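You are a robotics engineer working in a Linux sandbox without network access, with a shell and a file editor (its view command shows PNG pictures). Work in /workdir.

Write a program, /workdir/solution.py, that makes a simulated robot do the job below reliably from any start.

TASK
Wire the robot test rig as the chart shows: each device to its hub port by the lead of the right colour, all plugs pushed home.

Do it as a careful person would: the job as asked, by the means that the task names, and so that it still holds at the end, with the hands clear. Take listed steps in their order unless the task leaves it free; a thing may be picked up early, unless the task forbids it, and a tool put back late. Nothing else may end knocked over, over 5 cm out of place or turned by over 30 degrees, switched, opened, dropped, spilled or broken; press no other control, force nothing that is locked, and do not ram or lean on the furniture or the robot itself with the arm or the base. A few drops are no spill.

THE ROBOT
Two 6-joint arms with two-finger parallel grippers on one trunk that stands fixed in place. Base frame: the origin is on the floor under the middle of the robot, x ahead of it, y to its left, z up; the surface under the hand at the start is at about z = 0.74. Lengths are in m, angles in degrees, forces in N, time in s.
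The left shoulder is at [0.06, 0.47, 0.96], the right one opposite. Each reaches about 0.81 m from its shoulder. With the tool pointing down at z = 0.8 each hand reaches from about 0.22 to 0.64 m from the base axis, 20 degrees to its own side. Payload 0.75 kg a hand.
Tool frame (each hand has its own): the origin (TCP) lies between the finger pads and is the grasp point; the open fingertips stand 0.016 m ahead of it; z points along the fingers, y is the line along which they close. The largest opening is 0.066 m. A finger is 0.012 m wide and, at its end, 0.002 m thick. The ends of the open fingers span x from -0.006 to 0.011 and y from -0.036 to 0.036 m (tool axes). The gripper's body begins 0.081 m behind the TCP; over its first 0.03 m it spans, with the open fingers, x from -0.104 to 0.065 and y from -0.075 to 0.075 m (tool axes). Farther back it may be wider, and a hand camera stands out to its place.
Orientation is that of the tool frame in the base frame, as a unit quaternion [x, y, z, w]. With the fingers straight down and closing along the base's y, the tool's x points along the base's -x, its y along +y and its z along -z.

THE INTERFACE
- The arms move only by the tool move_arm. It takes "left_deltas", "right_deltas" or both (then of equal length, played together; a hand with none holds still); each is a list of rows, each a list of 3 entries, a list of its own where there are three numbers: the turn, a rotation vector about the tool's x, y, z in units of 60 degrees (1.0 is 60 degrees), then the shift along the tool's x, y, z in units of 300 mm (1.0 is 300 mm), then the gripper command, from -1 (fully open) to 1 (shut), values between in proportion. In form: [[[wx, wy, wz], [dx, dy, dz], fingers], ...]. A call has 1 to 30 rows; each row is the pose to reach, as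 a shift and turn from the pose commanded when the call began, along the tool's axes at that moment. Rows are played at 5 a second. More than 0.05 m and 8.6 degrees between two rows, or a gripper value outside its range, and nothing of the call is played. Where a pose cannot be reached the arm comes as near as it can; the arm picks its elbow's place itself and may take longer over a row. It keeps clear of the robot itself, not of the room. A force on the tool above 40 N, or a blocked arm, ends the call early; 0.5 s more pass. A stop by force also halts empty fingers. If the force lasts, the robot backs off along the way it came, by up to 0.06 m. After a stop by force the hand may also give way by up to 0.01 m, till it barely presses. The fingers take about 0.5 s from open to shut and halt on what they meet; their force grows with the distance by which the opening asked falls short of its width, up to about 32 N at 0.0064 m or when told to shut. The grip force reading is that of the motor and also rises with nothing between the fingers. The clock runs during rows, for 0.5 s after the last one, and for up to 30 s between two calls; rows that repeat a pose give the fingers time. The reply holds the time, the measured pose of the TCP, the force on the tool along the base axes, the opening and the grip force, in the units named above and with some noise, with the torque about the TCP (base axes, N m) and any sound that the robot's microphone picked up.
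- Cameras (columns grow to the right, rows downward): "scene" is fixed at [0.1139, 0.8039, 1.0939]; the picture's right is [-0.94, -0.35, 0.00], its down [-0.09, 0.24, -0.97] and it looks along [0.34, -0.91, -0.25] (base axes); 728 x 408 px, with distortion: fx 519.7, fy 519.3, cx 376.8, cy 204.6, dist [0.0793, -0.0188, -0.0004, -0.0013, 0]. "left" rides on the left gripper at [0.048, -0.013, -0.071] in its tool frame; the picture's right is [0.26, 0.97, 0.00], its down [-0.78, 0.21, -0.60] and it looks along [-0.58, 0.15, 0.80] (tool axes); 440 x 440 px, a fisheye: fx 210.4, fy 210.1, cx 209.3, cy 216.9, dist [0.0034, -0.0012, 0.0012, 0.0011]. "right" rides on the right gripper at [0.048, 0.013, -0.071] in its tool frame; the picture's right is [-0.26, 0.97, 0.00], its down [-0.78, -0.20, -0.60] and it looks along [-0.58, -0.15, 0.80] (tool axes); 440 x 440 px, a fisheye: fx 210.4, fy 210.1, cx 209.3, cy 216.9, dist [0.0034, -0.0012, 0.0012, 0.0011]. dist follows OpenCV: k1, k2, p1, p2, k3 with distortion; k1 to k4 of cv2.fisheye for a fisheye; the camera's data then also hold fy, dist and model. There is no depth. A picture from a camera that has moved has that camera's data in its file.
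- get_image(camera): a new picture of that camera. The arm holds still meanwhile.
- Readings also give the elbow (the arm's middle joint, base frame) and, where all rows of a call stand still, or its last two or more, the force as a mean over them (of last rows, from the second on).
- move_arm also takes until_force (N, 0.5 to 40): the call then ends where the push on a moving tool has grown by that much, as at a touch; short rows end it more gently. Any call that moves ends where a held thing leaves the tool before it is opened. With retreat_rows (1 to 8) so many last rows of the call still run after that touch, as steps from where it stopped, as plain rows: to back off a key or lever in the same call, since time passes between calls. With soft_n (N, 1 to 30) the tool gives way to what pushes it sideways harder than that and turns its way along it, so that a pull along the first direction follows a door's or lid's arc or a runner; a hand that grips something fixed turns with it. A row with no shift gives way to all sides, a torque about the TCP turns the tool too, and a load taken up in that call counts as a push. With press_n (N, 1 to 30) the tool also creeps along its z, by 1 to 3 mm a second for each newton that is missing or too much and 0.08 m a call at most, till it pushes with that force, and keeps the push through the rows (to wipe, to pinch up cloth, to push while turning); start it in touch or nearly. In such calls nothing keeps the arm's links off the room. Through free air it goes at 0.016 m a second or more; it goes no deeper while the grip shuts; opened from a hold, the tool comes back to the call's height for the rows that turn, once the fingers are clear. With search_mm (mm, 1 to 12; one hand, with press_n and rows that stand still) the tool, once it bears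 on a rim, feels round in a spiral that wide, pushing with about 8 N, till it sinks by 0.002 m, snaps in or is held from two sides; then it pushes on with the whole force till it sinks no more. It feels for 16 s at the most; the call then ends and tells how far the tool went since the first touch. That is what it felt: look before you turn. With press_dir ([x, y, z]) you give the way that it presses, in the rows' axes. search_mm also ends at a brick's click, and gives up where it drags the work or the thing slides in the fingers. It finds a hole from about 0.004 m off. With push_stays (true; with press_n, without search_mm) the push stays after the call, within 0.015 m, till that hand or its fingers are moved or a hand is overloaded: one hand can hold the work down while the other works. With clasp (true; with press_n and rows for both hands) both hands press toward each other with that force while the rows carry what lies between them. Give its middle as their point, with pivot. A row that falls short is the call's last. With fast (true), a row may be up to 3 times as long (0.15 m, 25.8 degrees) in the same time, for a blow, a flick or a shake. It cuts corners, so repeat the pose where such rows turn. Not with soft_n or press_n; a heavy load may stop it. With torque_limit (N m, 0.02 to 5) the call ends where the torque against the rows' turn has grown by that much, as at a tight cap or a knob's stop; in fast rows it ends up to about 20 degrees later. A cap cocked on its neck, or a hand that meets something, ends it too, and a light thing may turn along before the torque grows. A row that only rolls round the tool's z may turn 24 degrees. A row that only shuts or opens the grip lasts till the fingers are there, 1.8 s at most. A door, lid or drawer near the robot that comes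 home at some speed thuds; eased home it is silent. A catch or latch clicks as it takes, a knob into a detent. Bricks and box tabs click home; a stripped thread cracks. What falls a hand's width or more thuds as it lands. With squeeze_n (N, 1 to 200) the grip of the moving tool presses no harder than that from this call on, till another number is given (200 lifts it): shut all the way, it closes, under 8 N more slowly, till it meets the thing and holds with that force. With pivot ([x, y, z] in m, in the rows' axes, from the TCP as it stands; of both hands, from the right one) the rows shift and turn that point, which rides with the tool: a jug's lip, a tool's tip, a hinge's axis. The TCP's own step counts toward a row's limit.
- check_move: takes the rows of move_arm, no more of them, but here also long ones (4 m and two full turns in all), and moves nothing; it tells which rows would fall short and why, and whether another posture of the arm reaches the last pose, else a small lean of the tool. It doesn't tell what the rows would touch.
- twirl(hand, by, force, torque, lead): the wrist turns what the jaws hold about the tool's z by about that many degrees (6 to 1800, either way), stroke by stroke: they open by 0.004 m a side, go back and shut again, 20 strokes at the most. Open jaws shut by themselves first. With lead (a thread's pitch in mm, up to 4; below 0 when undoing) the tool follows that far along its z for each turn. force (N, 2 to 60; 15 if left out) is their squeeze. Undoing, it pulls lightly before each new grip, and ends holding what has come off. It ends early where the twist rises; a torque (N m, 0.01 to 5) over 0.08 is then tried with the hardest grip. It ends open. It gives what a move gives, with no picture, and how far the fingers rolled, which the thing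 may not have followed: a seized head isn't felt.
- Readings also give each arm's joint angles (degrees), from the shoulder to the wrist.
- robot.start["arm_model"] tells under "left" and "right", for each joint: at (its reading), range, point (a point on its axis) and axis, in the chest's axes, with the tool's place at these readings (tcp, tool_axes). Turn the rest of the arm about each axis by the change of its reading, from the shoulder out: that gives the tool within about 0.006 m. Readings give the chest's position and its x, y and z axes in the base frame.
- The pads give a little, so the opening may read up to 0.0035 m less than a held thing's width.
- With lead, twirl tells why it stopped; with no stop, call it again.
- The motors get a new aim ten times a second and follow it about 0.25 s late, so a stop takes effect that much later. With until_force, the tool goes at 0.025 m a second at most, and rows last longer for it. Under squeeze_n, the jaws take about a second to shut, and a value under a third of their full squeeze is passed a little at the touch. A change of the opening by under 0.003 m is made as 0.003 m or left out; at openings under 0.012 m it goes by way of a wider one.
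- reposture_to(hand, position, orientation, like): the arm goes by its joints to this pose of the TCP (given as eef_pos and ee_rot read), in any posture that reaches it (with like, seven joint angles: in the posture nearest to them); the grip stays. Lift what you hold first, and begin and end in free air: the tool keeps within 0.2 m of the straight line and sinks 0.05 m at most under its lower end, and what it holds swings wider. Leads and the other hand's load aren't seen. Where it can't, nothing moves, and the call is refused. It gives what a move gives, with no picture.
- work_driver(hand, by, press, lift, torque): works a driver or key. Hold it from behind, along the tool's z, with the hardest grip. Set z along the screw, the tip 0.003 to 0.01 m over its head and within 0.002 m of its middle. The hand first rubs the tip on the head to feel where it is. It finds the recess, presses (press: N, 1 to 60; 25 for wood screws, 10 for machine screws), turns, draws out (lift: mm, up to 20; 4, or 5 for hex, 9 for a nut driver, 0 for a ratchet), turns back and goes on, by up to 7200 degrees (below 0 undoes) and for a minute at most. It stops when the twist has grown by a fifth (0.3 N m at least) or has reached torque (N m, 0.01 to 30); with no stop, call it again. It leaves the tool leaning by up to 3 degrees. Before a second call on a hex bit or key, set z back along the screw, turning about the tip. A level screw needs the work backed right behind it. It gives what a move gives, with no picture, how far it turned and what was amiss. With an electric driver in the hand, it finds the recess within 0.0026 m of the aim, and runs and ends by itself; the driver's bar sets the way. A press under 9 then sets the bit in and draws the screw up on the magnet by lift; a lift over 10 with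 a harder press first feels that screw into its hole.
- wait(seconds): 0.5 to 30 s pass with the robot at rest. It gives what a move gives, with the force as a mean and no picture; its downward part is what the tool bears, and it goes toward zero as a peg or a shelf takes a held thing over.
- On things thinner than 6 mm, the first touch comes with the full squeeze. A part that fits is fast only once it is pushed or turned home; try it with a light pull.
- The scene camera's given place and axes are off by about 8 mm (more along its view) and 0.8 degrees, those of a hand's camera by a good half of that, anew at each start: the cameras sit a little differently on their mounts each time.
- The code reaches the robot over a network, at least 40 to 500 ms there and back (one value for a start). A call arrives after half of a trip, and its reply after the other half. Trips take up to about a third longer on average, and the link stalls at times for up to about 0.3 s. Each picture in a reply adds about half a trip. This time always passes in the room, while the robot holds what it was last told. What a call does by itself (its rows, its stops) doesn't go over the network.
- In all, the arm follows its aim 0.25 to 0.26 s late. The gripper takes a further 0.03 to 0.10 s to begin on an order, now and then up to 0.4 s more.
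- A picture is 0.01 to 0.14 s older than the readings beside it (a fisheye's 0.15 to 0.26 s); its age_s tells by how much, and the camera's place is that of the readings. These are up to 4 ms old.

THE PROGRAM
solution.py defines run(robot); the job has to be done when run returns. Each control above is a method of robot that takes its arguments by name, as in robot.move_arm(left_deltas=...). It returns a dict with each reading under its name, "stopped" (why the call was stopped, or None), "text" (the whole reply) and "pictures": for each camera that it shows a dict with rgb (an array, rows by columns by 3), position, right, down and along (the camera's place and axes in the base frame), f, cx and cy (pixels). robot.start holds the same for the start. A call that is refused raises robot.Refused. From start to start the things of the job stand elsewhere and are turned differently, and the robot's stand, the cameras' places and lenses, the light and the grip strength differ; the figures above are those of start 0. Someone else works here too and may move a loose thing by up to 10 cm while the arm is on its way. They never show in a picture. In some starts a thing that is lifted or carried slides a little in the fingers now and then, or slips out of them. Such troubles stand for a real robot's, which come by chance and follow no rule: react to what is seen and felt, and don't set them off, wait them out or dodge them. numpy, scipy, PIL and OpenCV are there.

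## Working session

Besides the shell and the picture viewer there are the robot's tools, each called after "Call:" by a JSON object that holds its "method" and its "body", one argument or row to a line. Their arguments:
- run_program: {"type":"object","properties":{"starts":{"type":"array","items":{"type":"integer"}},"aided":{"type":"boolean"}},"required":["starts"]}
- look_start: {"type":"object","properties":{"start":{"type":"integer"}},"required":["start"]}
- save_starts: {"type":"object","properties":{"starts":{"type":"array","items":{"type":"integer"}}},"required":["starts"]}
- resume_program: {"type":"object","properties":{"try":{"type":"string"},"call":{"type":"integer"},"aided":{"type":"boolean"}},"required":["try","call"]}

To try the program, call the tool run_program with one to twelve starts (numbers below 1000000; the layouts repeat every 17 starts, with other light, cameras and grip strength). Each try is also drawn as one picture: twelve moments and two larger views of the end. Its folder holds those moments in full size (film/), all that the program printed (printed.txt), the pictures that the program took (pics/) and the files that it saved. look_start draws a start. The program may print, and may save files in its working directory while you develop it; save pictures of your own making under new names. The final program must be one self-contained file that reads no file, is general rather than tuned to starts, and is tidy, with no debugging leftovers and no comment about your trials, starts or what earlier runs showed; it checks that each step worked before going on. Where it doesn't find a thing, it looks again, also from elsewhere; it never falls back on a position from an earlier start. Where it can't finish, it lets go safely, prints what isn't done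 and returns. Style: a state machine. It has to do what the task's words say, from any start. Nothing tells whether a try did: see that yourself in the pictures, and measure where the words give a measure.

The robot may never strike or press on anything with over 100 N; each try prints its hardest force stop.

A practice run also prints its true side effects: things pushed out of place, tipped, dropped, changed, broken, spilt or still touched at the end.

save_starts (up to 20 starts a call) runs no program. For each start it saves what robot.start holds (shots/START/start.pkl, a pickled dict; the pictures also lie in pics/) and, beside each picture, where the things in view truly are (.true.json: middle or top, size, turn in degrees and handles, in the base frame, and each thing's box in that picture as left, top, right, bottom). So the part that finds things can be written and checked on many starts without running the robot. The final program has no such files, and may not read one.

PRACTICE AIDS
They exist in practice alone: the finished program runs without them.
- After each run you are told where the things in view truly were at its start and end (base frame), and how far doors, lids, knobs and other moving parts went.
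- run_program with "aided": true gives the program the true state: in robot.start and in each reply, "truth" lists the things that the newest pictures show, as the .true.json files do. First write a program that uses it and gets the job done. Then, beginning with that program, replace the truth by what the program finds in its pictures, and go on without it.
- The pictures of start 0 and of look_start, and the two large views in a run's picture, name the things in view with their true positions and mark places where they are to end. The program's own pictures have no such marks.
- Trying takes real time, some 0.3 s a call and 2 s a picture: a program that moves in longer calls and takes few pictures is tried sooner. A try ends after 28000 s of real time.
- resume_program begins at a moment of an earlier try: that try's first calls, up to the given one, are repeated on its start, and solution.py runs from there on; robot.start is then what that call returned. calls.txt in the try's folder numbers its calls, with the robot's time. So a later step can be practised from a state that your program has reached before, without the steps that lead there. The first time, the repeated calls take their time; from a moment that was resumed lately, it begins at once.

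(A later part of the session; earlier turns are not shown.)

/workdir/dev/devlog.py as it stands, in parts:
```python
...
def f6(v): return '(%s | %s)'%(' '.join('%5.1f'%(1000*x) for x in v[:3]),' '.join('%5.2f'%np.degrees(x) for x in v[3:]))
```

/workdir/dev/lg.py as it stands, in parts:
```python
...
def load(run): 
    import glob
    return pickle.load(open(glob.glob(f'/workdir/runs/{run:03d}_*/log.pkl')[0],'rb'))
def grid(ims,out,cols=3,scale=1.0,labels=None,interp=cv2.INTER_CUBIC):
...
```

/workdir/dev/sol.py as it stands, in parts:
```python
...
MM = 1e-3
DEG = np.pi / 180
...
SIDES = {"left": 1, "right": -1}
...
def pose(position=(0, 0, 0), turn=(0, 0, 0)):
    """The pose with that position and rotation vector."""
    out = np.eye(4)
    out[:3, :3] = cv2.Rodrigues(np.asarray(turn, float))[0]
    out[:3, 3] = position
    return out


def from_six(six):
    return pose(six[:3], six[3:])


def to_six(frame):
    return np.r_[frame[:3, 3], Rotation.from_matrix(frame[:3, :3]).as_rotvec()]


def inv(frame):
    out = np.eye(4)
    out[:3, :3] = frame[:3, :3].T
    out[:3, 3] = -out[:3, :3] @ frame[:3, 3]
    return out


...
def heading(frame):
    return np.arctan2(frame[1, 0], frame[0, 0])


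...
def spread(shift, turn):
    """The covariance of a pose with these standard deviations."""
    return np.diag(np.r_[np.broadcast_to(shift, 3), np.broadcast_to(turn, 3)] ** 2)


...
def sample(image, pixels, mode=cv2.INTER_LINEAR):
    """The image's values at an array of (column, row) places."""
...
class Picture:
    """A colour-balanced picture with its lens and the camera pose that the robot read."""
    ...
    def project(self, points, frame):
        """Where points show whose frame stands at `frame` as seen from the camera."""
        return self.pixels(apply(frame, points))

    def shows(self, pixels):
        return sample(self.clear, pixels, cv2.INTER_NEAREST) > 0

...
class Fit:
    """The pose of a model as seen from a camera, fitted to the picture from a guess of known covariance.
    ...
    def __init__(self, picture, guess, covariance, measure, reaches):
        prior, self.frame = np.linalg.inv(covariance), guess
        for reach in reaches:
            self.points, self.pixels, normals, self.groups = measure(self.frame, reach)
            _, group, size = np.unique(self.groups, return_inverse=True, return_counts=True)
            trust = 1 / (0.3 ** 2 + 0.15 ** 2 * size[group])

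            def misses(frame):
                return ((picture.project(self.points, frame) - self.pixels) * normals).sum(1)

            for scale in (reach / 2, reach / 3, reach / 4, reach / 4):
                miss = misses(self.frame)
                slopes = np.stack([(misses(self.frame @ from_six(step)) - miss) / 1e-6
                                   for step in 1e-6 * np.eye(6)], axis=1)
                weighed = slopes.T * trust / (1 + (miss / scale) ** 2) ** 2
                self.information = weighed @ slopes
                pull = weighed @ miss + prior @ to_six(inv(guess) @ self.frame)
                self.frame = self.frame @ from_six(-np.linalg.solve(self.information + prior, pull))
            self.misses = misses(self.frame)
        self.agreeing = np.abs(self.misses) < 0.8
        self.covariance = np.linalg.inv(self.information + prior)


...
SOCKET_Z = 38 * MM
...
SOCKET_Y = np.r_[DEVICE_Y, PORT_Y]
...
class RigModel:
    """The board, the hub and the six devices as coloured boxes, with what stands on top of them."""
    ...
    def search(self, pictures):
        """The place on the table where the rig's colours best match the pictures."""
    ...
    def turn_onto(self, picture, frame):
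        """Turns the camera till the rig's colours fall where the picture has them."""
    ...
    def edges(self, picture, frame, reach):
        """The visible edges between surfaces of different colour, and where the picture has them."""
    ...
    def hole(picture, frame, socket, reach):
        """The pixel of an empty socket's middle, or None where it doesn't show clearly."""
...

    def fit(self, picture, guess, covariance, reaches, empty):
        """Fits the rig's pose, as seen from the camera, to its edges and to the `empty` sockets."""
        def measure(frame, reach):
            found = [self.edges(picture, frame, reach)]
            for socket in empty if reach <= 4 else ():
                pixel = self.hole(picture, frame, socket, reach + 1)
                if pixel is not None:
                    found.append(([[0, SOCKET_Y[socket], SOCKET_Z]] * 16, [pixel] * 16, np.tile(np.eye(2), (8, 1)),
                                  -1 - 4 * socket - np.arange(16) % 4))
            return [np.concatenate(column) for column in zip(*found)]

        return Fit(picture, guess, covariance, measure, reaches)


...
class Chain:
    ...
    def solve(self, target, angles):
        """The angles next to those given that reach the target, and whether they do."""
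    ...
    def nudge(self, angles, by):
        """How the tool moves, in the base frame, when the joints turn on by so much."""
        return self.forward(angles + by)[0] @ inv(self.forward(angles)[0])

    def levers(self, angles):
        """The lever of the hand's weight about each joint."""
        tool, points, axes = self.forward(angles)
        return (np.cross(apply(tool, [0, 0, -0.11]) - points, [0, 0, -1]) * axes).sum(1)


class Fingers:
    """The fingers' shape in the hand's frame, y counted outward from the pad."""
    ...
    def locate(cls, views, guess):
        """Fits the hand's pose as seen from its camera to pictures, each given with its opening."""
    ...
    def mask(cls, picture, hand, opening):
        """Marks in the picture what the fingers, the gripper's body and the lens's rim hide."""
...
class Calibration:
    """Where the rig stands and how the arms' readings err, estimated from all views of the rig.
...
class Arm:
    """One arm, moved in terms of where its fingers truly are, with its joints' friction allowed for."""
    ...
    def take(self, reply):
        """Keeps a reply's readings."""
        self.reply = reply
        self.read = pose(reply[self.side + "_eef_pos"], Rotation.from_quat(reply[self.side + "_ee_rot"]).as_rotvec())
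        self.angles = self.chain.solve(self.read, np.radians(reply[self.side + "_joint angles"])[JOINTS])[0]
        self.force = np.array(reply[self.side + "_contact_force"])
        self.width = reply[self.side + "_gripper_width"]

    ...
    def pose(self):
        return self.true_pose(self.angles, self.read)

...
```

```bash
cd /workdir/dev; cat parts/c_arm.py; cat devlog.py lg.py build.sh; cat ../runs/008_start3/printed.txt
```

```text
# ---------------------------------------------------------------------------------- the arms

JOINTS = [0, 1, 3, 4, 5, 6]
FULL_OPENING = 66 * MM


class Chain:
    """An arm's joints as the robot describes them."""

    def __init__(self, start, side):
        model, chest = start["arm_model"][side], np.array(start["chest position"])
        self.at = np.radians(model["at"])[JOINTS]
        self.range = np.radians(model["range"])[JOINTS]
        self.points = np.array(model["point"])[JOINTS] + chest
        self.axes = unit(np.array(model["axis"])[JOINTS])
        self.tool = pose(model["tcp"] + chest, Rotation.from_matrix(np.array(model["tool_axes"]).T).as_rotvec())

    def forward(self, angles):
        """The tool's pose, and a point on each joint's axis with its direction."""
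        frame, points, axes = np.eye(4), [], []
        for point, axis, turn in zip(self.points, self.axes, angles - self.at):
            points.append(apply(frame, point))
            axes.append(frame[:3, :3] @ axis)
            frame = frame @ turn_about(point, axis * turn)
        return frame @ self.tool, np.array(points), np.array(axes)

    def solve(self, target, angles):
        """The angles next to those given that reach the target, and whether they do."""
        for _ in range(25):
            tool, points, axes = self.forward(angles)
            miss = np.r_[target[:3, 3] - tool[:3, 3], cv2.Rodrigues(target[:3, :3] @ tool[:3, :3].T)[0].ravel()]
            if np.abs(miss).max() < 2e-5:
                return angles, True
            slopes = np.vstack([np.cross(axes, tool[:3, 3] - points).T, axes.T])
            step = np.linalg.solve(slopes.T @ slopes + 1e-5 * np.eye(6), slopes.T @ miss)
            angles = angles + step / max(1, np.abs(step).max() / 0.3)
        return angles, False

    def nudge(self, angles, by):
        """How the tool moves, in the base frame, when the joints turn on by so much."""
        return self.forward(angles + by)[0] @ inv(self.forward(angles)[0])

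    def levers(self, angles):
        """The lever of the hand's weight about each joint."""
        tool, points, axes = self.forward(angles)
        return (np.cross(apply(tool, [0, 0, -0.11]) - points, [0, 0, -1]) * axes).sum(1)


class Fingers:
    """The fingers' shape in the hand's frame, y counted outward from the pad."""

    EDGES = np.array([[(6.3, 0.1, 16), (0, 0.1, 16)], [(-3.4, 0.5, 12), (-22.5, 5.8, -40)],
                      [(8.4, 3.4, 13), (15.9, 20.1, -25)]]) * MM
    COUNTS = (6, 24, 20)
    SOLIDS = [np.array(solid) * MM for solid in (
        [(7.8, 0, 16), (-2, 0, 16), (7.8, 2.2, 16), (-28, 7, -54), (18, 6, -38), (18, 27, -38), (18, 6, -60)],
        [(-28, 7, -54), (-22, 7, -74), (18, 6, -38), (18, 28, -38), (26, 7, -45), (26, 30, -45), (27, 7, -56),
         (27, 30, -56), (17, 7, -74), (17, 31, -74)])]

    @staticmethod
    def placed(points, opening, sign):
        return (points + [0, opening / 2, 0]) * [1, sign, 1]

    @classmethod
    def outline(cls, opening):
        """Points on the fingers' outline, its direction, a point further inside for each, and their edge's number."""
        rows = []
        for sign, (edge, ((first, last), count)) in itertools.product((1, -1), enumerate(zip(cls.EDGES, cls.COUNTS))):
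            for point in np.linspace(first, last, count):
                inner = np.array([2 * MM, 1.5 * MM + (16 * MM - point[2]) / 4, point[2] - MM])
                rows.append((cls.placed(point, opening, sign), unit(last - first) * [1, sign, 1],
                             cls.placed(inner, opening, sign), 2 * edge + (sign > 0)))
        return [np.array(column) for column in zip(*rows)]

    @classmethod
    def locate(cls, views, guess):
        """Fits the hand's pose as seen from its camera to pictures, each given with its opening."""
        outlines = [cls.outline(opening) for _, opening in views]

        def outward(picture, outline, frame):
            pixels, normals = picture.normals(outline[0], outline[1], frame)
            return pixels, normals * np.sign(((pixels - picture.project(outline[2], frame)) * normals).sum(1))[:, None]

        def contrast(frame):
            total = 0
            for (picture, _), outline in zip(views, outlines):
                pixels, normals = outward(picture, outline, frame)
                inside, outside = (sample(picture.rgb, pixels + offset * normals)[:, 1] for offset in (-3.5, 3.5))
                total += (np.clip((outside - inside) / 50, 0, 1) * (inside < 80)).sum()
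            return total

        def measure(frame, reach):
            found = []
            for number, ((picture, _), outline) in enumerate(zip(views, outlines)):
                pixels, normals = outward(picture, outline, frame)
                pixels, seen = picture.find_edges(pixels, normals, reach, lambda inside, outside: (
                    (inside.max(-1) < 85) * np.clip((outside[..., 1] - inside[..., 1] - 25) / 50, 0, 1)))
                found.append((outline[0][seen], pixels[seen], normals[seen], outline[3][seen] + 10 * number))
            return [np.concatenate(column) for column in zip(*found)]

        across = np.arange(-9, 10, 1.5) * MM
        guess = max((shifted(guess, shift) for shift in itertools.product(across, across, across[::2] * 1.5)), key=contrast)
        return Fit(views[0][0], guess, spread(5 * MM, 0.4 * DEG), measure, (6, 4, 3, 2))

    @classmethod
    def mask(cls, picture, hand, opening):
        """Marks in the picture what the fingers, the gripper's body and the lens's rim hide."""
        rows, columns = picture.clear.shape
        grid = np.stack(np.meshgrid(np.arange(columns, dtype=float), np.arange(rows, dtype=float)), axis=-1)
        hidden = (np.linalg.norm(grid - picture.centre, axis=-1) > 1.08 * picture.focal[0]).astype(np.uint8)
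        hidden[picture.rays(grid) @ hand[:3, 2] < 0.03] = 1
        for sign, solid in itertools.product((1, -1), cls.SOLIDS):
            corners = apply(hand, cls.placed(solid, opening, sign))
            flat = corners @ hand[:3, :3] @ np.array([[0.6, 0, -0.8], [0, 1, 0], [0.8, 0, 0.6]])
            ring = corners[cv2.convexHull((flat[:, :2] / np.abs(flat[:, 2:])).astype(np.float32), returnPoints=False).ravel()]
            border = np.linspace(ring, np.roll(ring, -1, axis=0), 6, axis=1).reshape(-1, 3)
            cv2.fillPoly(hidden, [picture.pixels(border).round().astype(np.int32)], 1)
        picture.hidden = hidden
        picture.clear = 1 - cv2.dilate(hidden, cv2.getStructuringElement(cv2.MORPH_ELLIPSE, (9, 9)))


class Calibration:
    """Where the rig stands and how the arms' readings err, estimated from all views of the rig.

    The values are the rig's x, y, z and yaw, then for each arm its joints' offsets, their sag under
    the hand's weight, and the error of the camera's mount. Each view also has some play of its own.
    """

    ARM = np.r_[np.array([1.5, 2, 2, 3, 3, 3]) * DEG, np.array([0.01, 2, 2, 4, 3, 0.01]) * DEG,
                2.5 * MM, 2.5 * MM, 4.5 * MM, [0.4 * DEG] * 3]
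    PLAY = spread(1.0 * MM, 0.2 * DEG)

    def __init__(self, rig):
        self.prior = np.r_[rig[:3, 3], heading(rig), np.zeros(2 * len(self.ARM))]
        self.values = self.prior.copy()
        self.forget()

    def forget(self):
        self.information = np.diag(np.r_[25 * MM, 25 * MM, 2 * MM, 4 * DEG, self.ARM, self.ARM] ** -2.0)
        self.weighted = self.information @ self.prior

    def rig(self, values=None):
        values = self.values if values is None else values
        return pose(values[:3], (0, 0, values[3]))

    def camera(self, arm, angles, read, values=None):
        """The true pose of an arm's camera that is read at `read`."""
        own = (self.values if values is None else values)[4:].reshape(2, -1)[int(arm.sign < 0)]
        return arm.chain.nudge(angles, own[:6] + own[6:12] * arm.chain.levers(angles)) @ read @ from_six(own[12:])

    def expect(self, arm, picture):
        """The rig as this picture should show it, its slopes by the values, and the covariance of the play."""
        def seen(values, play=np.zeros(6)):
            camera = self.camera(arm, picture.angles, picture.read, values)
            return inv(camera @ arm.hand @ from_six(play) @ inv(arm.hand)) @ self.rig(values)

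        frame = seen(self.values)
        slopes = np.stack([to_six(inv(frame) @ seen(self.values + step)) for step in 1e-6 * np.eye(len(self.values))], 1)
        play = np.stack([to_six(inv(frame) @ seen(self.values, step)) for step in 1e-6 * np.eye(6)], 1) / 1e-6
        return frame, slopes / 1e-6, play @ self.PLAY @ play.T

    def observe(self, arm, picture, model, empty, rough=False, learn=True):
        """Finds the rig in a picture, sets the picture's pose by it and learns from it. Returns the fit or None."""
        frame, slopes, play = self.expect(arm, picture)
        covariance = slopes @ np.linalg.solve(self.information, slopes.T) + play * (1 if learn else 9)
        guess = model.turn_onto(picture, frame) if rough else frame
        fit = model.fit(picture, guess, covariance, (10, 7, 5, 3, 2) if rough else (5, 3, 2), empty)
        picture.pose = self.rig() @ inv(frame)
        if fit.agreeing.sum() < (150 if rough else 30) or fit.agreeing.mean() < 0.7:
            return None
        if learn:
            change = to_six(inv(frame) @ fit.frame)
            pull = fit.information @ change + np.linalg.solve(covariance, to_six(inv(guess) @ fit.frame))
            soften = slopes.T @ np.linalg.inv(np.eye(6) + fit.information @ play)
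            self.information += soften @ fit.information @ slopes
            self.weighted += soften @ (pull + fit.information @ slopes @ self.values)
            self.values = np.linalg.solve(self.information, self.weighted)
        picture.pose = self.rig() @ inv(fit.frame)
        return fit


class Arm:
    """One arm, moved in terms of where its fingers truly are, with its joints' friction allowed for."""

    SLACK = np.array([0.14, 0.85, 0.38, 0.22, 0.2, 0.15]) * DEG

    def __init__(self, robot, side, calibration):
        self.robot, self.side, self.sign, self.calibration = robot, side, SIDES[side], calibration
        self.chain = Chain(robot.start, side)
        self.take(robot.start)
        self.command = self.read
        self.mount = inv(self.read) @ Picture(robot.start["pictures"][side]).read
        self.hand = inv(self.mount)
        self.opening = self.width
        self.bias = np.zeros(6)
        self.anchor = np.eye(4)

    def take(self, reply):
        """Keeps a reply's readings."""
        self.reply = reply
        self.read = pose(reply[self.side + "_eef_pos"], Rotation.from_quat(reply[self.side + "_ee_rot"]).as_rotvec())
        self.angles = self.chain.solve(self.read, np.radians(reply[self.side + "_joint angles"])[JOINTS])[0]
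        self.force = np.array(reply[self.side + "_contact_force"])
        self.width = reply[self.side + "_gripper_width"]

    def true_pose(self, angles, read):
        return self.anchor @ self.calibration.camera(self, angles, read @ self.mount) @ self.hand

    @property
    def pose(self):
        return self.true_pose(self.angles, self.read)

    def reading_for(self, target, angles):
        """The reading and joint angles at which the hand is truly at the target, and whether it gets there."""
        read, reached = target, False
        for _ in range(3):
            read = target @ inv(self.true_pose(angles, read)) @ read
            angles, reached = self.chain.solve(read, angles)
        return read, angles, reached

    def play(self, commands, hold=0, **options):
        """Plays commanded poses as rows. Returns why the robot stopped early, or None."""
        commands = list(commands) + [commands[-1]] * hold
        grip = float(np.clip(1 - 2 * self.opening / FULL_OPENING, -1, 1))
        for first in range(0, len(commands), 30):
            rows = [to_six(inv(self.command) @ command) for command in commands[first:first + 30]]
            rows = [[(row[3:] / (60 * DEG)).tolist(), (row[:3] / 0.3).tolist(), grip] for row in rows]
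            self.take(self.robot.move_arm(**{self.side + "_deltas": rows}, **options))
            self.command = commands[first + len(rows) - 1]
            if self.reply["stopped"]:
                self.command = self.read
                return self.reply["stopped"]
        return None

    @staticmethod
    def between(start, end, step):
        """Poses from after `start` to `end`, at most `step` and 7 degrees apart."""
        turn = to_six(end @ inv(start))[3:]
        count = int(max(1, np.ceil(np.linalg.norm(end[:3, 3] - start[:3, 3]) / step), np.ceil(np.linalg.norm(turn) / (7 * DEG))))
        out = [pose(turn=turn * part) @ start for part in np.arange(1, count + 1) / count]
        for frame, position in zip(out, np.linspace(start[:3, 3], end[:3, 3], count + 1)[1:]):
            frame[:3, 3] = position
        return out

    def move(self, *targets, step=30 * MM, hold=1, **options):
        """Moves the hand through the targets, leading each joint by as much as its friction holds it back."""
        commands, last, angles = [], self.pose, self.angles
        before = self.angles
        lead = self.chain.solve(self.command, angles)[0] - angles - self.bias
        for target in targets:
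            for frame in self.between(last, target, step):
                read, onward, _ = self.reading_for(frame, angles)
                way = np.sign(onward - angles) * (np.abs(onward - angles) > 0.05 * DEG)
                lead = np.where(way != 0, way * self.SLACK, np.clip(lead, -0.7 * self.SLACK, 0.7 * self.SLACK))
                commands.append(self.chain.nudge(onward, self.bias + lead) @ read)
                before, angles = angles, onward
            last = target
        start = self.angles
        stopped = self.play(self.spaced(commands), hold, **options)
        if not stopped:
            moved = (np.abs(self.angles - start) > 0.12 * DEG) & (way != 0)
            behind = (angles - self.angles) * way
            self.bias += np.where(moved | (behind > 0), np.clip(0.7 * (angles - self.angles), -DEG, DEG), 0)
            self.bias = np.clip(self.bias, -3 * DEG, 3 * DEG)
        return stopped

    def spaced(self, commands):
        """The commands with rows put in where two lie too far apart."""
        out = [self.command]
        for command in commands:
            change = to_six(inv(out[-1]) @ command)
            close = np.linalg.norm(change[:3]) < 48 * MM and np.linalg.norm(change[3:]) < 8.3 * DEG
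            out += [command] if close else self.between(out[-1], command, 45 * MM)
        return out[1:]

    def grip(self, opening, hold=2):
        self.opening = opening
        return self.play([self.command], hold)

    def look(self):
        """A picture from this hand, with the fingers masked and the pose that the calibration gives."""
        picture = Picture(self.robot.get_image(camera=self.side)["pictures"][self.side])
        picture.angles = self.angles
        self.read = picture.read @ inv(self.mount)
        picture.pose = self.calibration.camera(self, picture.angles, picture.read)
        Fingers.mask(picture, self.hand, self.width)
        return picture


def hand_pose(position, yaw=0.0, pitch=0.0):
    """The hand pointing down, then pitched so that its fingers point ahead, then turned by yaw."""
    return pose(position, (0, 0, yaw)) @ pose(turn=(0, np.pi - pitch, 0))
"""wraps the robot: records all pictures + readings"""
import pickle, numpy as np
class Rec:
    def __init__(s,robot): s._r=robot; s.start=robot.start; s.Refused=robot.Refused; s.pics=[]; s.last=robot.start; s.n=0
    def get_image(s,camera):
        r=s._r.get_image(camera=camera); s.n+=1
        s.pics.append(dict(n=s.n,cam=camera,pic=r['pictures'][camera],truth=r.get('truth'),read={k:v for k,v in s.last.items() if k not in('pictures','truth','text','arm_model')})); return r
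    def __getattr__(s,name):
        f=getattr(s._r,name)
        def g(**k):
            r=f(**k); s.n+=1
            if 't' in r: s.last=r
            return r
        return g
    def note(s,**k): s.pics[-1].update(k)
    def save(s,**k): pickle.dump(dict(log=s.pics,start=s.start,**k),open('log.pkl','wb'))
def f6(v): return '(%s | %s)'%(' '.join('%5.1f'%(1000*x) for x in v[:3]),' '.join('%5.2f'%np.degrees(x) for x in v[3:]))
import pickle, numpy as np, cv2
from PIL import Image, ImageDraw
def load(run): 
    import glob
    return pickle.load(open(glob.glob(f'/workdir/runs/{run:03d}_*/log.pkl')[0],'rb'))
def grid(ims,out,cols=3,scale=1.0,labels=None,interp=cv2.INTER_CUBIC):
    ims=[cv2.resize(np.ascontiguousarray(i),None,fx=scale,fy=scale,interpolation=interp if scale>=1 else cv2.INTER_AREA) if scale!=1 else i.copy() for i in ims]
    w=max(i.shape[1] for i in ims);h=max(i.shape[0] for i in ims)
    W=np.zeros((h*((len(ims)+cols-1)//cols),w*min(cols,len(ims)),3),np.uint8)
    for k,i in enumerate(ims):
        if i.ndim==2: i=np.dstack([i]*3)
        i=np.ascontiguousarray(i)
        if labels: cv2.putText(i,str(labels[k]),(2,12),0,0.4,(255,255,0),1)
        W[h*(k//cols):h*(k//cols)+i.shape[0],w*(k%cols):w*(k%cols)+i.shape[1]]=i
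    Image.fromarray(W).save('/workdir/v/'+out)
cat /workdir/dev/parts/*.py > /workdir/dev/sol.py
left fingers 193 196 ( -0.5  -2.2   8.0 |  0.11 -0.34 -0.21)
  0 land (  2.7  -0.5   1.2 |  0.08  0.31  0.09) (453, 454, 0) ( -0.5  11.7  -6.5 | -2.92  0.08  4.65) 0.3 [ 25.   4. 123. -15.  36.  36.]
  1 land ( -0.9  -1.5  -0.9 |  0.20 -0.25 -0.21) (485, 486, 0) (  7.1   0.9  -2.7 | -0.38  0.63 -1.42) 0.3 [ 37.  11. 117.  -7.  27.  22.]
  2 land (  0.2   1.1   2.6 | -0.15  0.08  0.23) (180, 229, 0) ( -4.1  -4.2  14.4 |  0.08 -0.19  0.98) 0.1 [ 52.  31.  89. -25.  54.  87.]
  3 land (  1.1  -1.0   3.5 | -0.27  0.35 -0.18) (377, 378, 0) (  9.7  -2.3  -6.4 |  0.09  0.01 -0.02) 0.0 [ 41.  27. 101. -18.  37.  58.]
  4 land (  1.4  -1.3   0.2 |  0.15  0.12 -0.04) (335, 335, 0) ( -0.7  -0.2  -1.5 | -0.20 -0.14 -0.25) 0.0 [ 18.  18. 116.  -9.  31.  40.]
  5 land ( -0.5  -0.1  -2.0 |  0.32 -0.11 -0.13) (344, 347, 0) (  0.2  -1.6  -0.8 |  0.04  0.28  0.37) 0.0 [ 29.   4. 123.   1.  47.  31.]
  6 land ( -2.9   1.6   0.8 | -0.50 -0.50  0.09) (309, 311, 0) (  3.4  -4.2  -3.0 |  0.14  0.46  0.05) 0.0 [53. 22. 96. -6. 54. 59.]
right fingers 194 194 (  2.2   1.5  -1.4 |  0.40  0.31 -0.24)
  0 land ( -0.0  -0.3  -0.2 | -0.13  0.33  0.07) (562, 565, 0) (  4.7  -1.9   3.3 |  2.11  0.12 -2.52) 0.3 [ 40.  17. 106. -19.  43.  52.]
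  1 land (  1.0   0.7   0.4 |  0.30  0.16  0.17) (660, 665, 0) ( -2.0  -2.6   0.2 | -0.07 -0.30  0.00) 0.4 [ 47.  24.  94. -14.  37.  34.]
  2 land (  1.0   0.9   0.8 | -0.22 -0.35  0.03) (465, 467, 0) ( -0.4  -1.7  -1.1 |  0.34  0.00 -0.15) 0.1 [ 57.  45.  62. -25.  68.  88.]
  3 land (  4.2  -0.6   5.8 |  0.59  0.46  0.13) (431, 434, 1) ( -0.1  -0.0   0.2 |  0.07 -0.02  0.06) 0.1 [ 49.  43.  74. -18.  51.  62.]
  4 land (  2.8   1.2  -0.4 | -0.43  0.33 -0.11) (387, 389, 1) (  1.0  -0.2   0.2 |  0.05 -0.04 -0.02) 0.0 [ 33.  26. 103. -14.  39.  55.]
  5 land ( -3.8  -0.3  -2.7 | -0.24 -0.56 -0.02) (418, 422, 0) ( -0.7   0.9  -0.3 | -0.19 -0.01 -0.08) 0.1 [ 43.  16. 106.  -3.  52.  47.]
  6 land ( -2.7   0.2  -1.2 |  0.28 -0.41  0.25) (413, 413, 0) ( -0.1  -0.5  -0.6 | -0.07 -0.07 -0.04) 0.1 [57. 35. 74. -8. 64. 63.]
(  0.3  -0.4  -0.4 | -0.00  0.10  0.18) 0.11
( -1.9   0.6  -0.5 |  0.00  0.12 -0.16) 0.12
(  4.6   0.1  -4.6 |  0.17  0.53  0.15) 0.1
(  1.5  -0.4  -2.5 |  0.25 -0.03  0.09) 0.09
(  0.0  -0.4  -1.3 | -0.06 -0.15  0.08) 0.1
( -1.0  -0.0  -0.1 | -0.20  0.33  0.06) 0.11
(  1.9   0.1  -2.5 |  0.21  0.39  0.21) 0.1
(  3.5  -1.6   1.2 |  0.51 -0.35 -0.97) 0.07
(  1.5  -0.8   0.8 |  0.52 -0.32 -0.97) 0.09
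(  0.9  -1.6  -1.3 | -0.00 -0.59 -0.53) 0.06
(  1.5  -1.1   0.0 |  0.34 -0.55 -0.74) 0.07
(  3.7  -2.0   0.4 |  0.14  0.14 -0.55) 0.3
(  3.1  -1.7   2.3 |  0.53 -0.34 -0.83) 0.08
(  1.5  -1.6  -0.0 |  0.14 -0.62 -0.72) 0.07
rig [531.2  48.1 738. ] -0.6
[ 1.08 -1.39 -0.62 -4.35  2.67  0.14 -0.    4.12  0.23 -1.2  -1.47 -0.  ] ( -3.3  -2.4  -6.6 | -0.09 -0.20 -0.08)
[ 0.04 -0.59  0.18 -0.27  1.6  -0.71 -0.    1.56  0.87 -1.76  0.07 -0.  ] (  1.2   0.0  -0.7 | -0.70  0.09  0.01)
```

```bash
cd /workdir/dev; python - <<'EOF'
import re
s=open('parts/a_geometry.py').read()
s=s.replace("""                self.information = weighed @ slopes
                pull = weighed @ miss + prior @ to_six(inv(guess) @ self.frame)
                self.frame = self.frame @ from_six(-np.linalg.solve(self.information + prior, pull))
            self.misses = misses(self.frame)
""","""                self.information = weighed @ slopes
                pull = weighed @ miss + prior @ to_six(inv(guess) @ self.frame)
                self.frame = self.frame @ from_six(-np.linalg.solve(self.information + prior, pull))
            self.misses = misses(self.frame)
        self.pull = weighed @ self.misses
""")
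open('parts/a_geometry.py','w').write(s)
s=open('parts/c_arm.py').read()
a=s.index('class Calibration:'); b=s.index('class Arm:')
new='''class Calibration:
    """Where the rig stands and how the arms' readings err, estimated from the views of the rig.

    The values are the rig's x, y, z and yaw, then for each arm its joints' offsets, their sag under
    the hand's weight, and the error of the camera's mount. Each view also has some play of its own.
    """

    ARM = np.r_[np.array([1.5, 2, 2, 3, 3, 3]) * DEG, np.array([0.01, 3, 3, 4, 3, 0.01]) * DEG,
                2.5 * MM, 2.5 * MM, 4.5 * MM, [0.4 * DEG] * 3]
    PRIOR = np.diag(np.r_[25 * MM, 25 * MM, 2 * MM, 4 * DEG, ARM, ARM] ** -2.0)
    PLAY = spread(1.0 * MM, 0.2 * DEG)

    def __init__(self, rig):
        self.guess = np.r_[rig[:3, 3], heading(rig), np.zeros(2 * len(self.ARM))]
        self.values, self.information, self.views = self.guess.copy(), self.PRIOR, []

    def rig(self, values=None):
        values = self.values if values is None else values
        return pose(values[:3], (0, 0, values[3]))

    def camera(self, arm, angles, read, values=None):
        """The true pose of an arm's camera that is read at `read`."""
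        own = (self.values if values is None else values)[4:].reshape(2, -1)[int(arm.sign < 0)]
        return arm.chain.nudge(angles, own[:6] + own[6:12] * arm.chain.levers(angles)) @ read @ from_six(own[12:])

    def seen(self, arm, angles, read, values):
        """The rig's pose as the camera should see it."""
        return inv(self.camera(arm, angles, read, values)) @ self.rig(values)

    def observe(self, arm, picture, model, empty, learn=True):
        """Finds the rig in a picture, sets the picture's pose by it and learns from it. Returns the fit or None."""
        view = arm, picture.angles, picture.read
        frame = self.seen(*view, self.values)
        slopes = np.stack([to_six(inv(frame) @ self.seen(*view, self.values + step)) / 1e-6
                           for step in 1e-6 * np.eye(len(self.values))], axis=1)
        hand = inv(frame) @ arm.hand
        play = np.stack([to_six(hand @ from_six(step) @ inv(hand)) / 1e-6 for step in 1e-6 * np.eye(6)], axis=1)
        play = play @ self.PLAY @ play.T
        covariance = slopes @ np.linalg.solve(self.information, slopes.T) + 4 * play
        fit = model.locate(picture, frame, covariance, empty)
        if fit and learn:
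            self.views.append((view, fit.frame, fit.information, fit.pull, slopes, play))
            self.adjust()
        picture.pose = self.rig() @ inv(fit.frame if fit else frame)
        return fit

    def adjust(self):
        """Fits the values to all views, trusting those less that disagree with the rest."""
        for first in (True, False, False):
            information, pull = self.PRIOR, self.PRIOR @ (self.values - self.guess)
            for view, frame, own_information, own_pull, slopes, play in self.views:
                miss = to_six(inv(frame) @ self.seen(*view, self.values))
                soften = np.linalg.inv(np.eye(6) + own_information @ play)
                trust = 1 if first else min(1, 15 / max(miss @ soften @ own_information @ miss, 1))
                information = information + trust * slopes.T @ soften @ own_information @ slopes
                pull = pull + trust * slopes.T @ soften @ (own_information @ miss + own_pull)
            self.values, self.information = self.values - np.linalg.solve(information, pull), information


'''
s=s[:a]+new+s[b:]
open('parts/c_arm.py','w').write(s)
s=open('parts/b_rig.py').read()
a=s.index('    def fit(self, picture, guess')
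s=s[:a]+'''    def locate(self, picture, guess, covariance, empty):
        """Fits the rig's pose, as seen from the camera, to its edges and to the `empty` sockets, or gives None."""
        def measure(frame, reach):
            found = [self.edges(picture, frame, reach)]
            for socket in empty if reach <= 3 else ():
                pixel = self.hole(picture, frame, socket, reach + 1)
                if pixel is not None:
                    found.append(([[0, SOCKET_Y[socket], SOCKET_Z]] * 16, [pixel] * 16, np.tile(np.eye(2), (8, 1)),
                                  -1 - 4 * socket - np.arange(16) % 4))
            return [np.concatenate(column) for column in zip(*found)]

        def agreeing(fit):
            return fit.agreeing.sum() * (fit.agreeing.sum() > max(30, 0.85 * len(fit.agreeing)))

        fits = [Fit(picture, guess, covariance, measure, (8, 5, 3, 2))]
        if np.trace(covariance[3:, 3:]) > (1.2 * DEG) ** 2 or not agreeing(fits[0]):
            fits.append(Fit(picture, self.turn_onto(picture, guess), covariance, measure, (12, 9, 7, 5, 3, 2)))
        best = max(fits, key=agreeing)
        return best if agreeing(best) else None
'''
open('parts/b_rig.py','w').write(s)
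EOF
sh build.sh
cat > replay.py <<'EOF'
from sol import *
from lg import *
from devlog import f6
class Fake:
    def __init__(s,start): s.start=start
def setup(L):
    model=RigModel(); cal=Calibration(model.search([Picture(p) for p in L['start']['pictures'].values()]))
    arms={s:Arm(Fake(L['start']),s,cal) for s in SIDES}
    return model,cal,arms
def pic(l,A):
    r=dict(l['read']); A.take(r); p=Picture(l['pic']); p.angles=A.angles; A.read=p.read@inv(A.mount)
    if 'hand' in l: A.hand=l['hand']
    p.pose=A.calibration.camera(A,p.angles,p.read); Fingers.mask(p,A.hand,A.width); return p
EOF
cat > t_cal.py <<'EOF'
from replay import *
import sys,time
np.set_printoptions(precision=2,suppress=True,linewidth=200)
L=load(int(sys.argv[1])); model,cal,arms=setup(L); V=[]
for l in L['log']:
    if 'hand' not in l: continue
    A=arms[l['cam']]; p=pic(l,A); b=p.pose; t=time.time(); f=cal.observe(A,p,model,range(12)); V.append((A,p))
    print(A.side,f and (int(f.agreeing.sum()),len(f.agreeing),int((f.groups<0).sum()//16)),f6(to_six(inv(b@A.hand)@p.pose@A.hand)),round(time.time()-t,2))
for A,p in V:
    b=cal.camera(A,p.angles,p.read); f=cal.observe(A,p,model,range(12),learn=False); print(A.side,f6(to_six(inv(b@A.hand)@p.pose@A.hand)),f and np.median(np.abs(f.misses)).round(2))
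print('rig',(cal.values[:3]*1000).round(1),np.degrees(cal.values[3]).round(2))
for o in cal.values[4:].reshape(2,-1): print(np.degrees(o[:12]),f6(o[12:]))
print([ (t['name'],t.get('middle',t.get('top')),t.get('turn')) for t in L['start']['truth']][:30] if L['start'].get('truth') else '')
EOF
python t_cal.py 8
```

```text
left (453, 454, 0) (  0.4  10.5  -6.8 | -2.97  0.11  4.51) 0.35
left (485, 485, 0) (  5.8   0.1  -0.7 | -0.27  0.46 -1.26) 0.07
left (465, 467, 0) (  4.5  -4.1   1.4 | -0.12  0.24  0.07) 0.07
left (378, 380, 0) ( -0.1   0.5   0.1 |  0.08 -0.17  0.03) 0.06
left (334, 334, 0) ( -0.1   0.2  -0.8 | -0.14 -0.23 -0.16) 0.06
left (346, 349, 0) ( -0.4   0.3   0.1 | -0.16  0.13 -0.20) 0.07
left (316, 317, 0) ( -0.0   0.2  -0.2 |  0.09  0.12  0.00) 0.06
right (562, 565, 0) (  1.9  -1.5   2.9 |  2.02  0.09 -2.75) 0.4
right (661, 665, 0) ( -1.9  -1.7   0.0 | -0.15 -0.15  0.08) 0.09
right (466, 467, 0) (  0.4  -1.8  -1.5 |  0.36 -0.05 -0.07) 0.07
right (432, 434, 1) (  0.2   0.2   0.1 |  0.08 -0.03  0.08) 0.08
right (387, 389, 1) (  1.1  -0.1  -0.0 |  0.07 -0.07  0.02) 0.07
right (418, 422, 0) ( -0.6   0.7  -0.3 | -0.14 -0.03 -0.04) 0.07
right (415, 415, 0) (  0.2  -0.8  -0.6 | -0.12 -0.10 -0.09) 0.08
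left (  0.5  -0.3  -0.1 | -0.06  0.00  0.06) 0.11
left ( -0.8   0.3   0.3 | -0.03  0.15 -0.14) 0.12
left (  0.5  -0.4  -0.2 | -0.06 -0.00  0.05) 0.1
left (  0.2   0.3   0.1 |  0.06 -0.13  0.05) 0.09
left (  0.2  -0.0  -0.5 | -0.06 -0.19  0.01) 0.1
left ( -0.5  -0.3  -0.2 | -0.09  0.11 -0.13) 0.11
left ( -0.3   0.3   0.0 |  0.08  0.08  0.02) 0.09
right (  0.4   0.1  -0.0 |  0.02  0.00 -0.00) 0.07
right ( -0.6  -0.3   0.4 | -0.04  0.00  0.07) 0.09
right ( -0.1  -0.1  -0.2 |  0.07  0.02 -0.08) 0.06
right ( -0.1   0.2   0.3 |  0.06 -0.00  0.04) 0.07
right (  0.6   0.4   0.1 |  0.08 -0.05  0.00) 0.08
right (  0.1   0.2  -0.1 | -0.06 -0.03  0.04) 0.08
right (  0.1  -0.6  -0.3 | -0.12 -0.10 -0.10) 0.08
rig [533.3  51.6 739.3] -0.05
[ 1.19  0.2  -0.78 -3.64  2.28  0.04 -0.    0.67  0.21 -0.19  0.15  0.  ] (  0.8   0.5  -8.2 | -0.21  0.37  0.25)
[ 0.34  0.5   0.08 -1.28  1.63 -1.29 -0.   -0.32 -0.78 -0.57 -0.25 -0.  ] ( -0.3  -1.2   0.2 | -0.43 -0.06 -0.07)
[('red lead', None, None), ('red plug', None, None), ('red plug', None, None), ('yellow lead', None, None), ('yellow plug', None, None), ('yellow plug', None, None), ('white lead', None, None), ('white plug', None, None), ('white plug', None, None), ('orange lead', None, None), ('orange plug', None, None), ('orange plug', None, None), ('blue lead', None, None), ('blue plug', None, None), ('blue plug', None, None), ('black lead', None, None)]
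```

```bash
cd /workdir/dev; python - <<'EOF'
from lg import *
L=load(8)
print(L['start']['truth'][:3])
ims=[l['pic']['rgb'] for l in L['log']]
grid([ims[i] for i in (0,2,7,8,9,16)],'a.png',cols=3,scale=1.3)
L=load(6); print(len(L['log']), L['log'][0].keys())
EOF
```

```text
[{'name': 'red lead', 'centre': [0.284, 0.254, 0.743], 'corners': [[0.371, 0.269, 0.747], [0.227, 0.285, 0.742], [0.215, 0.249, 0.742], [0.36, 0.208, 0.747]], 'top_z': 0.747}, {'name': 'red plug', 'centre': [0.393, 0.266, 0.747], 'size': [0.014, 0.014, 0.048], 'yaw': -100.0, 'tilt': 90, 'foot_top_z': [0.74, 0.754]}, {'name': 'red plug', 'centre': [0.381, 0.205, 0.747], 'size': [0.014, 0.014, 0.048], 'yaw': -100.0, 'tilt': 90, 'foot_top_z': [0.74, 0.754]}]
19 dict_keys(['tag', 'side', 'cam', 'pic', 'truth', 'read', 'cmd'])
```

View /workdir/v/a.png

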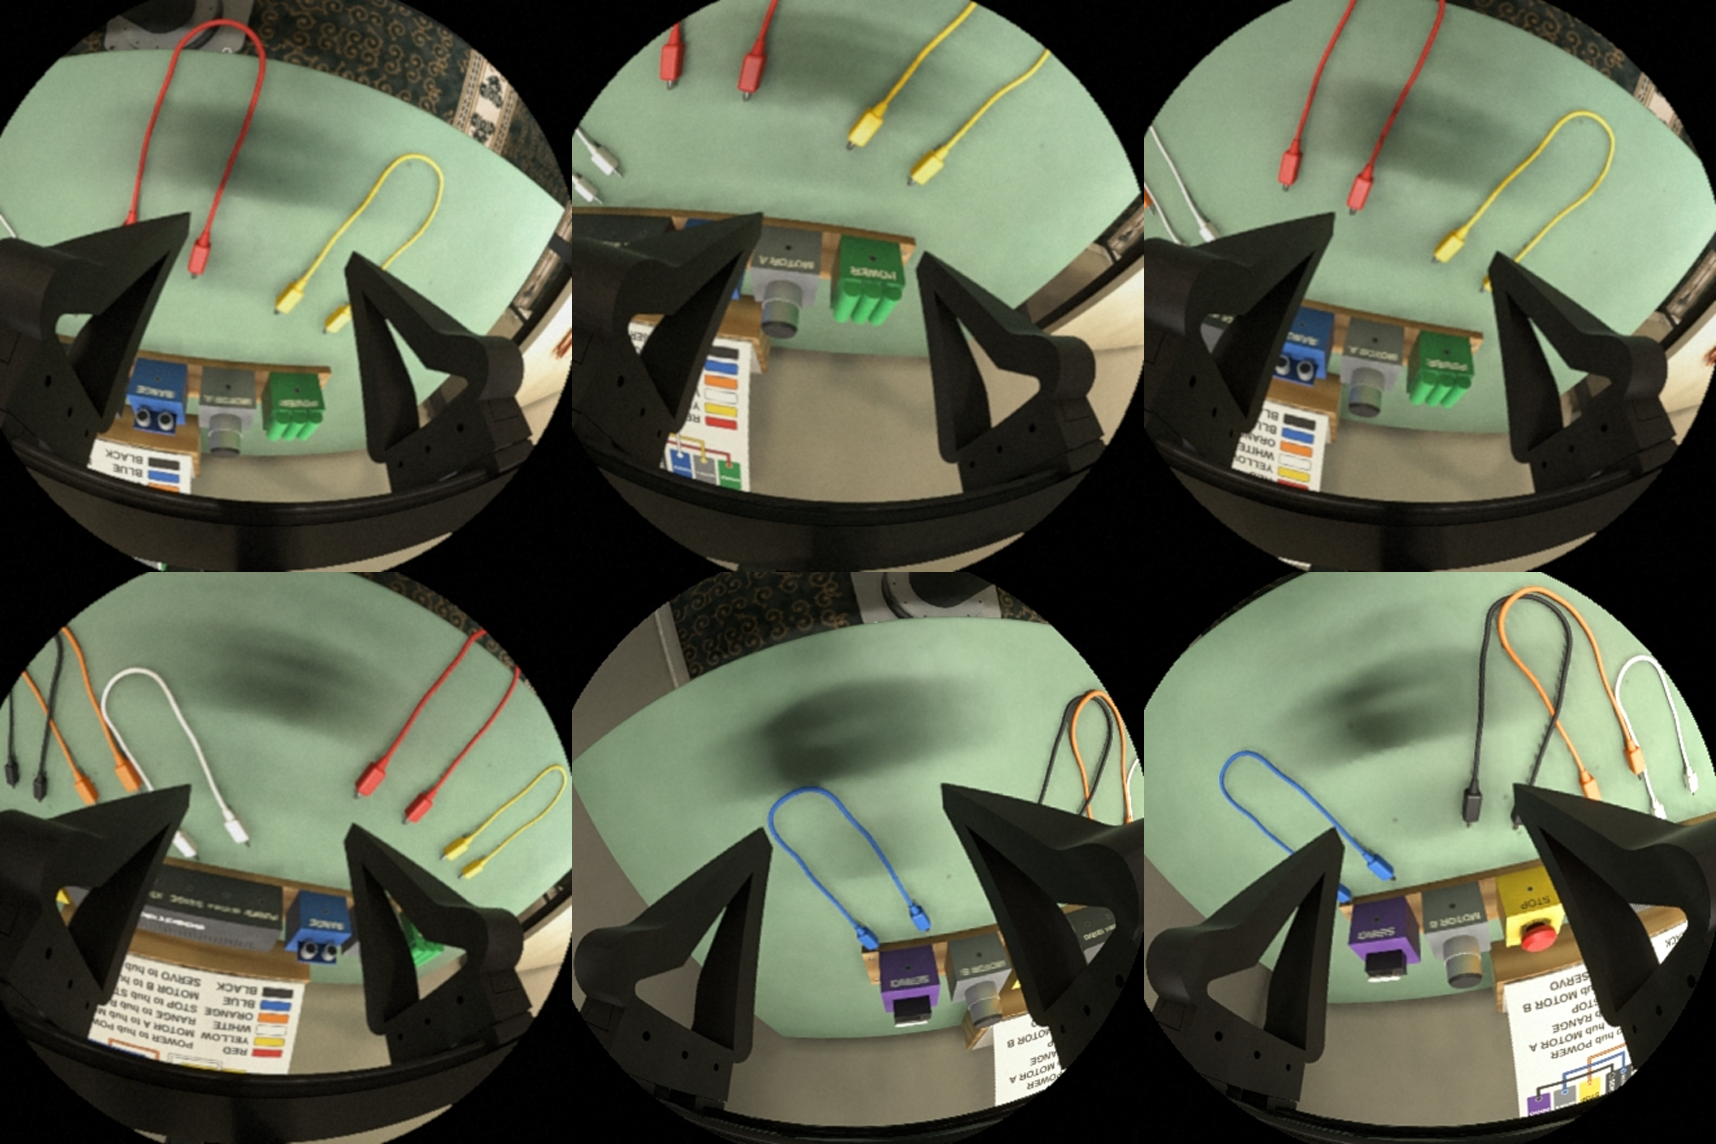

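```bash
cd /workdir/dev; cat > t_col.py <<'EOF'
from replay import *
np.set_printoptions(precision=2,suppress=True,linewidth=200)
L=load(8); model,cal,arms=setup(L); V=[]
for l in L['log']:
    if 'hand' not in l: continue
    A=arms[l['cam']]; p=pic(l,A); f=cal.observe(A,p,model,range(12)); V.append((A,p))
for A,p in V: cal.observe(A,p,model,range(12),learn=False)
pickle.dump([p for A,p in V],open('v8.pkl','wb'))
S={}
for A,p in V:
    for t in L['start']['truth']:
        if t['name'].endswith('plug'):
            h=np.radians(t['yaw']+90); d=np.array([np.cos(h),np.sin(h),0]); c=np.array(t['centre'])+0.001*d
            px=p.project(np.array([c,c+d*.006,c-d*.006])+[0,0,.004],inv(p.pose))
            if p.shows(px).all(): S.setdefault(t['name'],[]).append(sample(p.rgb,px).mean(0))
for k,v in S.items(): print(k,[tuple(int(q) for q in x) for x in v])
# top views
ims=[]
for A,p in V[:1]+V[5:7]+V[11:14]:
    X,Y=np.meshgrid(np.arange(0.56,0.2,-0.001),np.arange(0.5,-0.5,-0.001),indexing='ij')
    px=p.project(np.stack([X,Y,X*0+0.747],-1),inv(p.pose)); ims.append((sample(p.rgb,px)*p.shows(px)[...,None]).clip(0,255).astype(np.uint8))
grid(ims,'a.png',cols=2,scale=0.9)
EOF
python t_col.py
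```

```text
red plug [(180, 92, 84), (208, 98, 90), (177, 79, 71), (176, 83, 77), (226, 119, 107), (215, 93, 81), (203, 85, 74), (182, 82, 74), (214, 115, 109), (216, 107, 98), (232, 117, 105), (230, 107, 96)]
yellow plug [(218, 223, 134), (216, 219, 140), (241, 248, 162), (237, 242, 139), (233, 235, 148), (234, 237, 149), (249, 252, 160), (244, 249, 152), (216, 188, 58), (154, 125, 29), (221, 222, 130), (241, 244, 154), (242, 247, 152)]
white plug [(207, 217, 217), (209, 218, 219), (230, 241, 245), (232, 243, 241), (234, 242, 249), (235, 246, 250), (238, 247, 255), (229, 245, 242), (231, 245, 246), (199, 210, 205), (207, 218, 219), (208, 214, 222), (233, 241, 248), (222, 232, 229)]
orange plug [(216, 165, 101), (215, 168, 106), (218, 168, 107), (230, 197, 141), (201, 164, 112), (203, 156, 99), (199, 137, 76), (201, 159, 99), (222, 144, 74), (166, 93, 39), (220, 184, 127), (198, 162, 107), (200, 172, 119)]
blue plug [(76, 129, 211), (77, 131, 215), (73, 128, 206), (69, 121, 196), (73, 130, 214), (80, 127, 197), (67, 118, 206), (79, 135, 214)]
```

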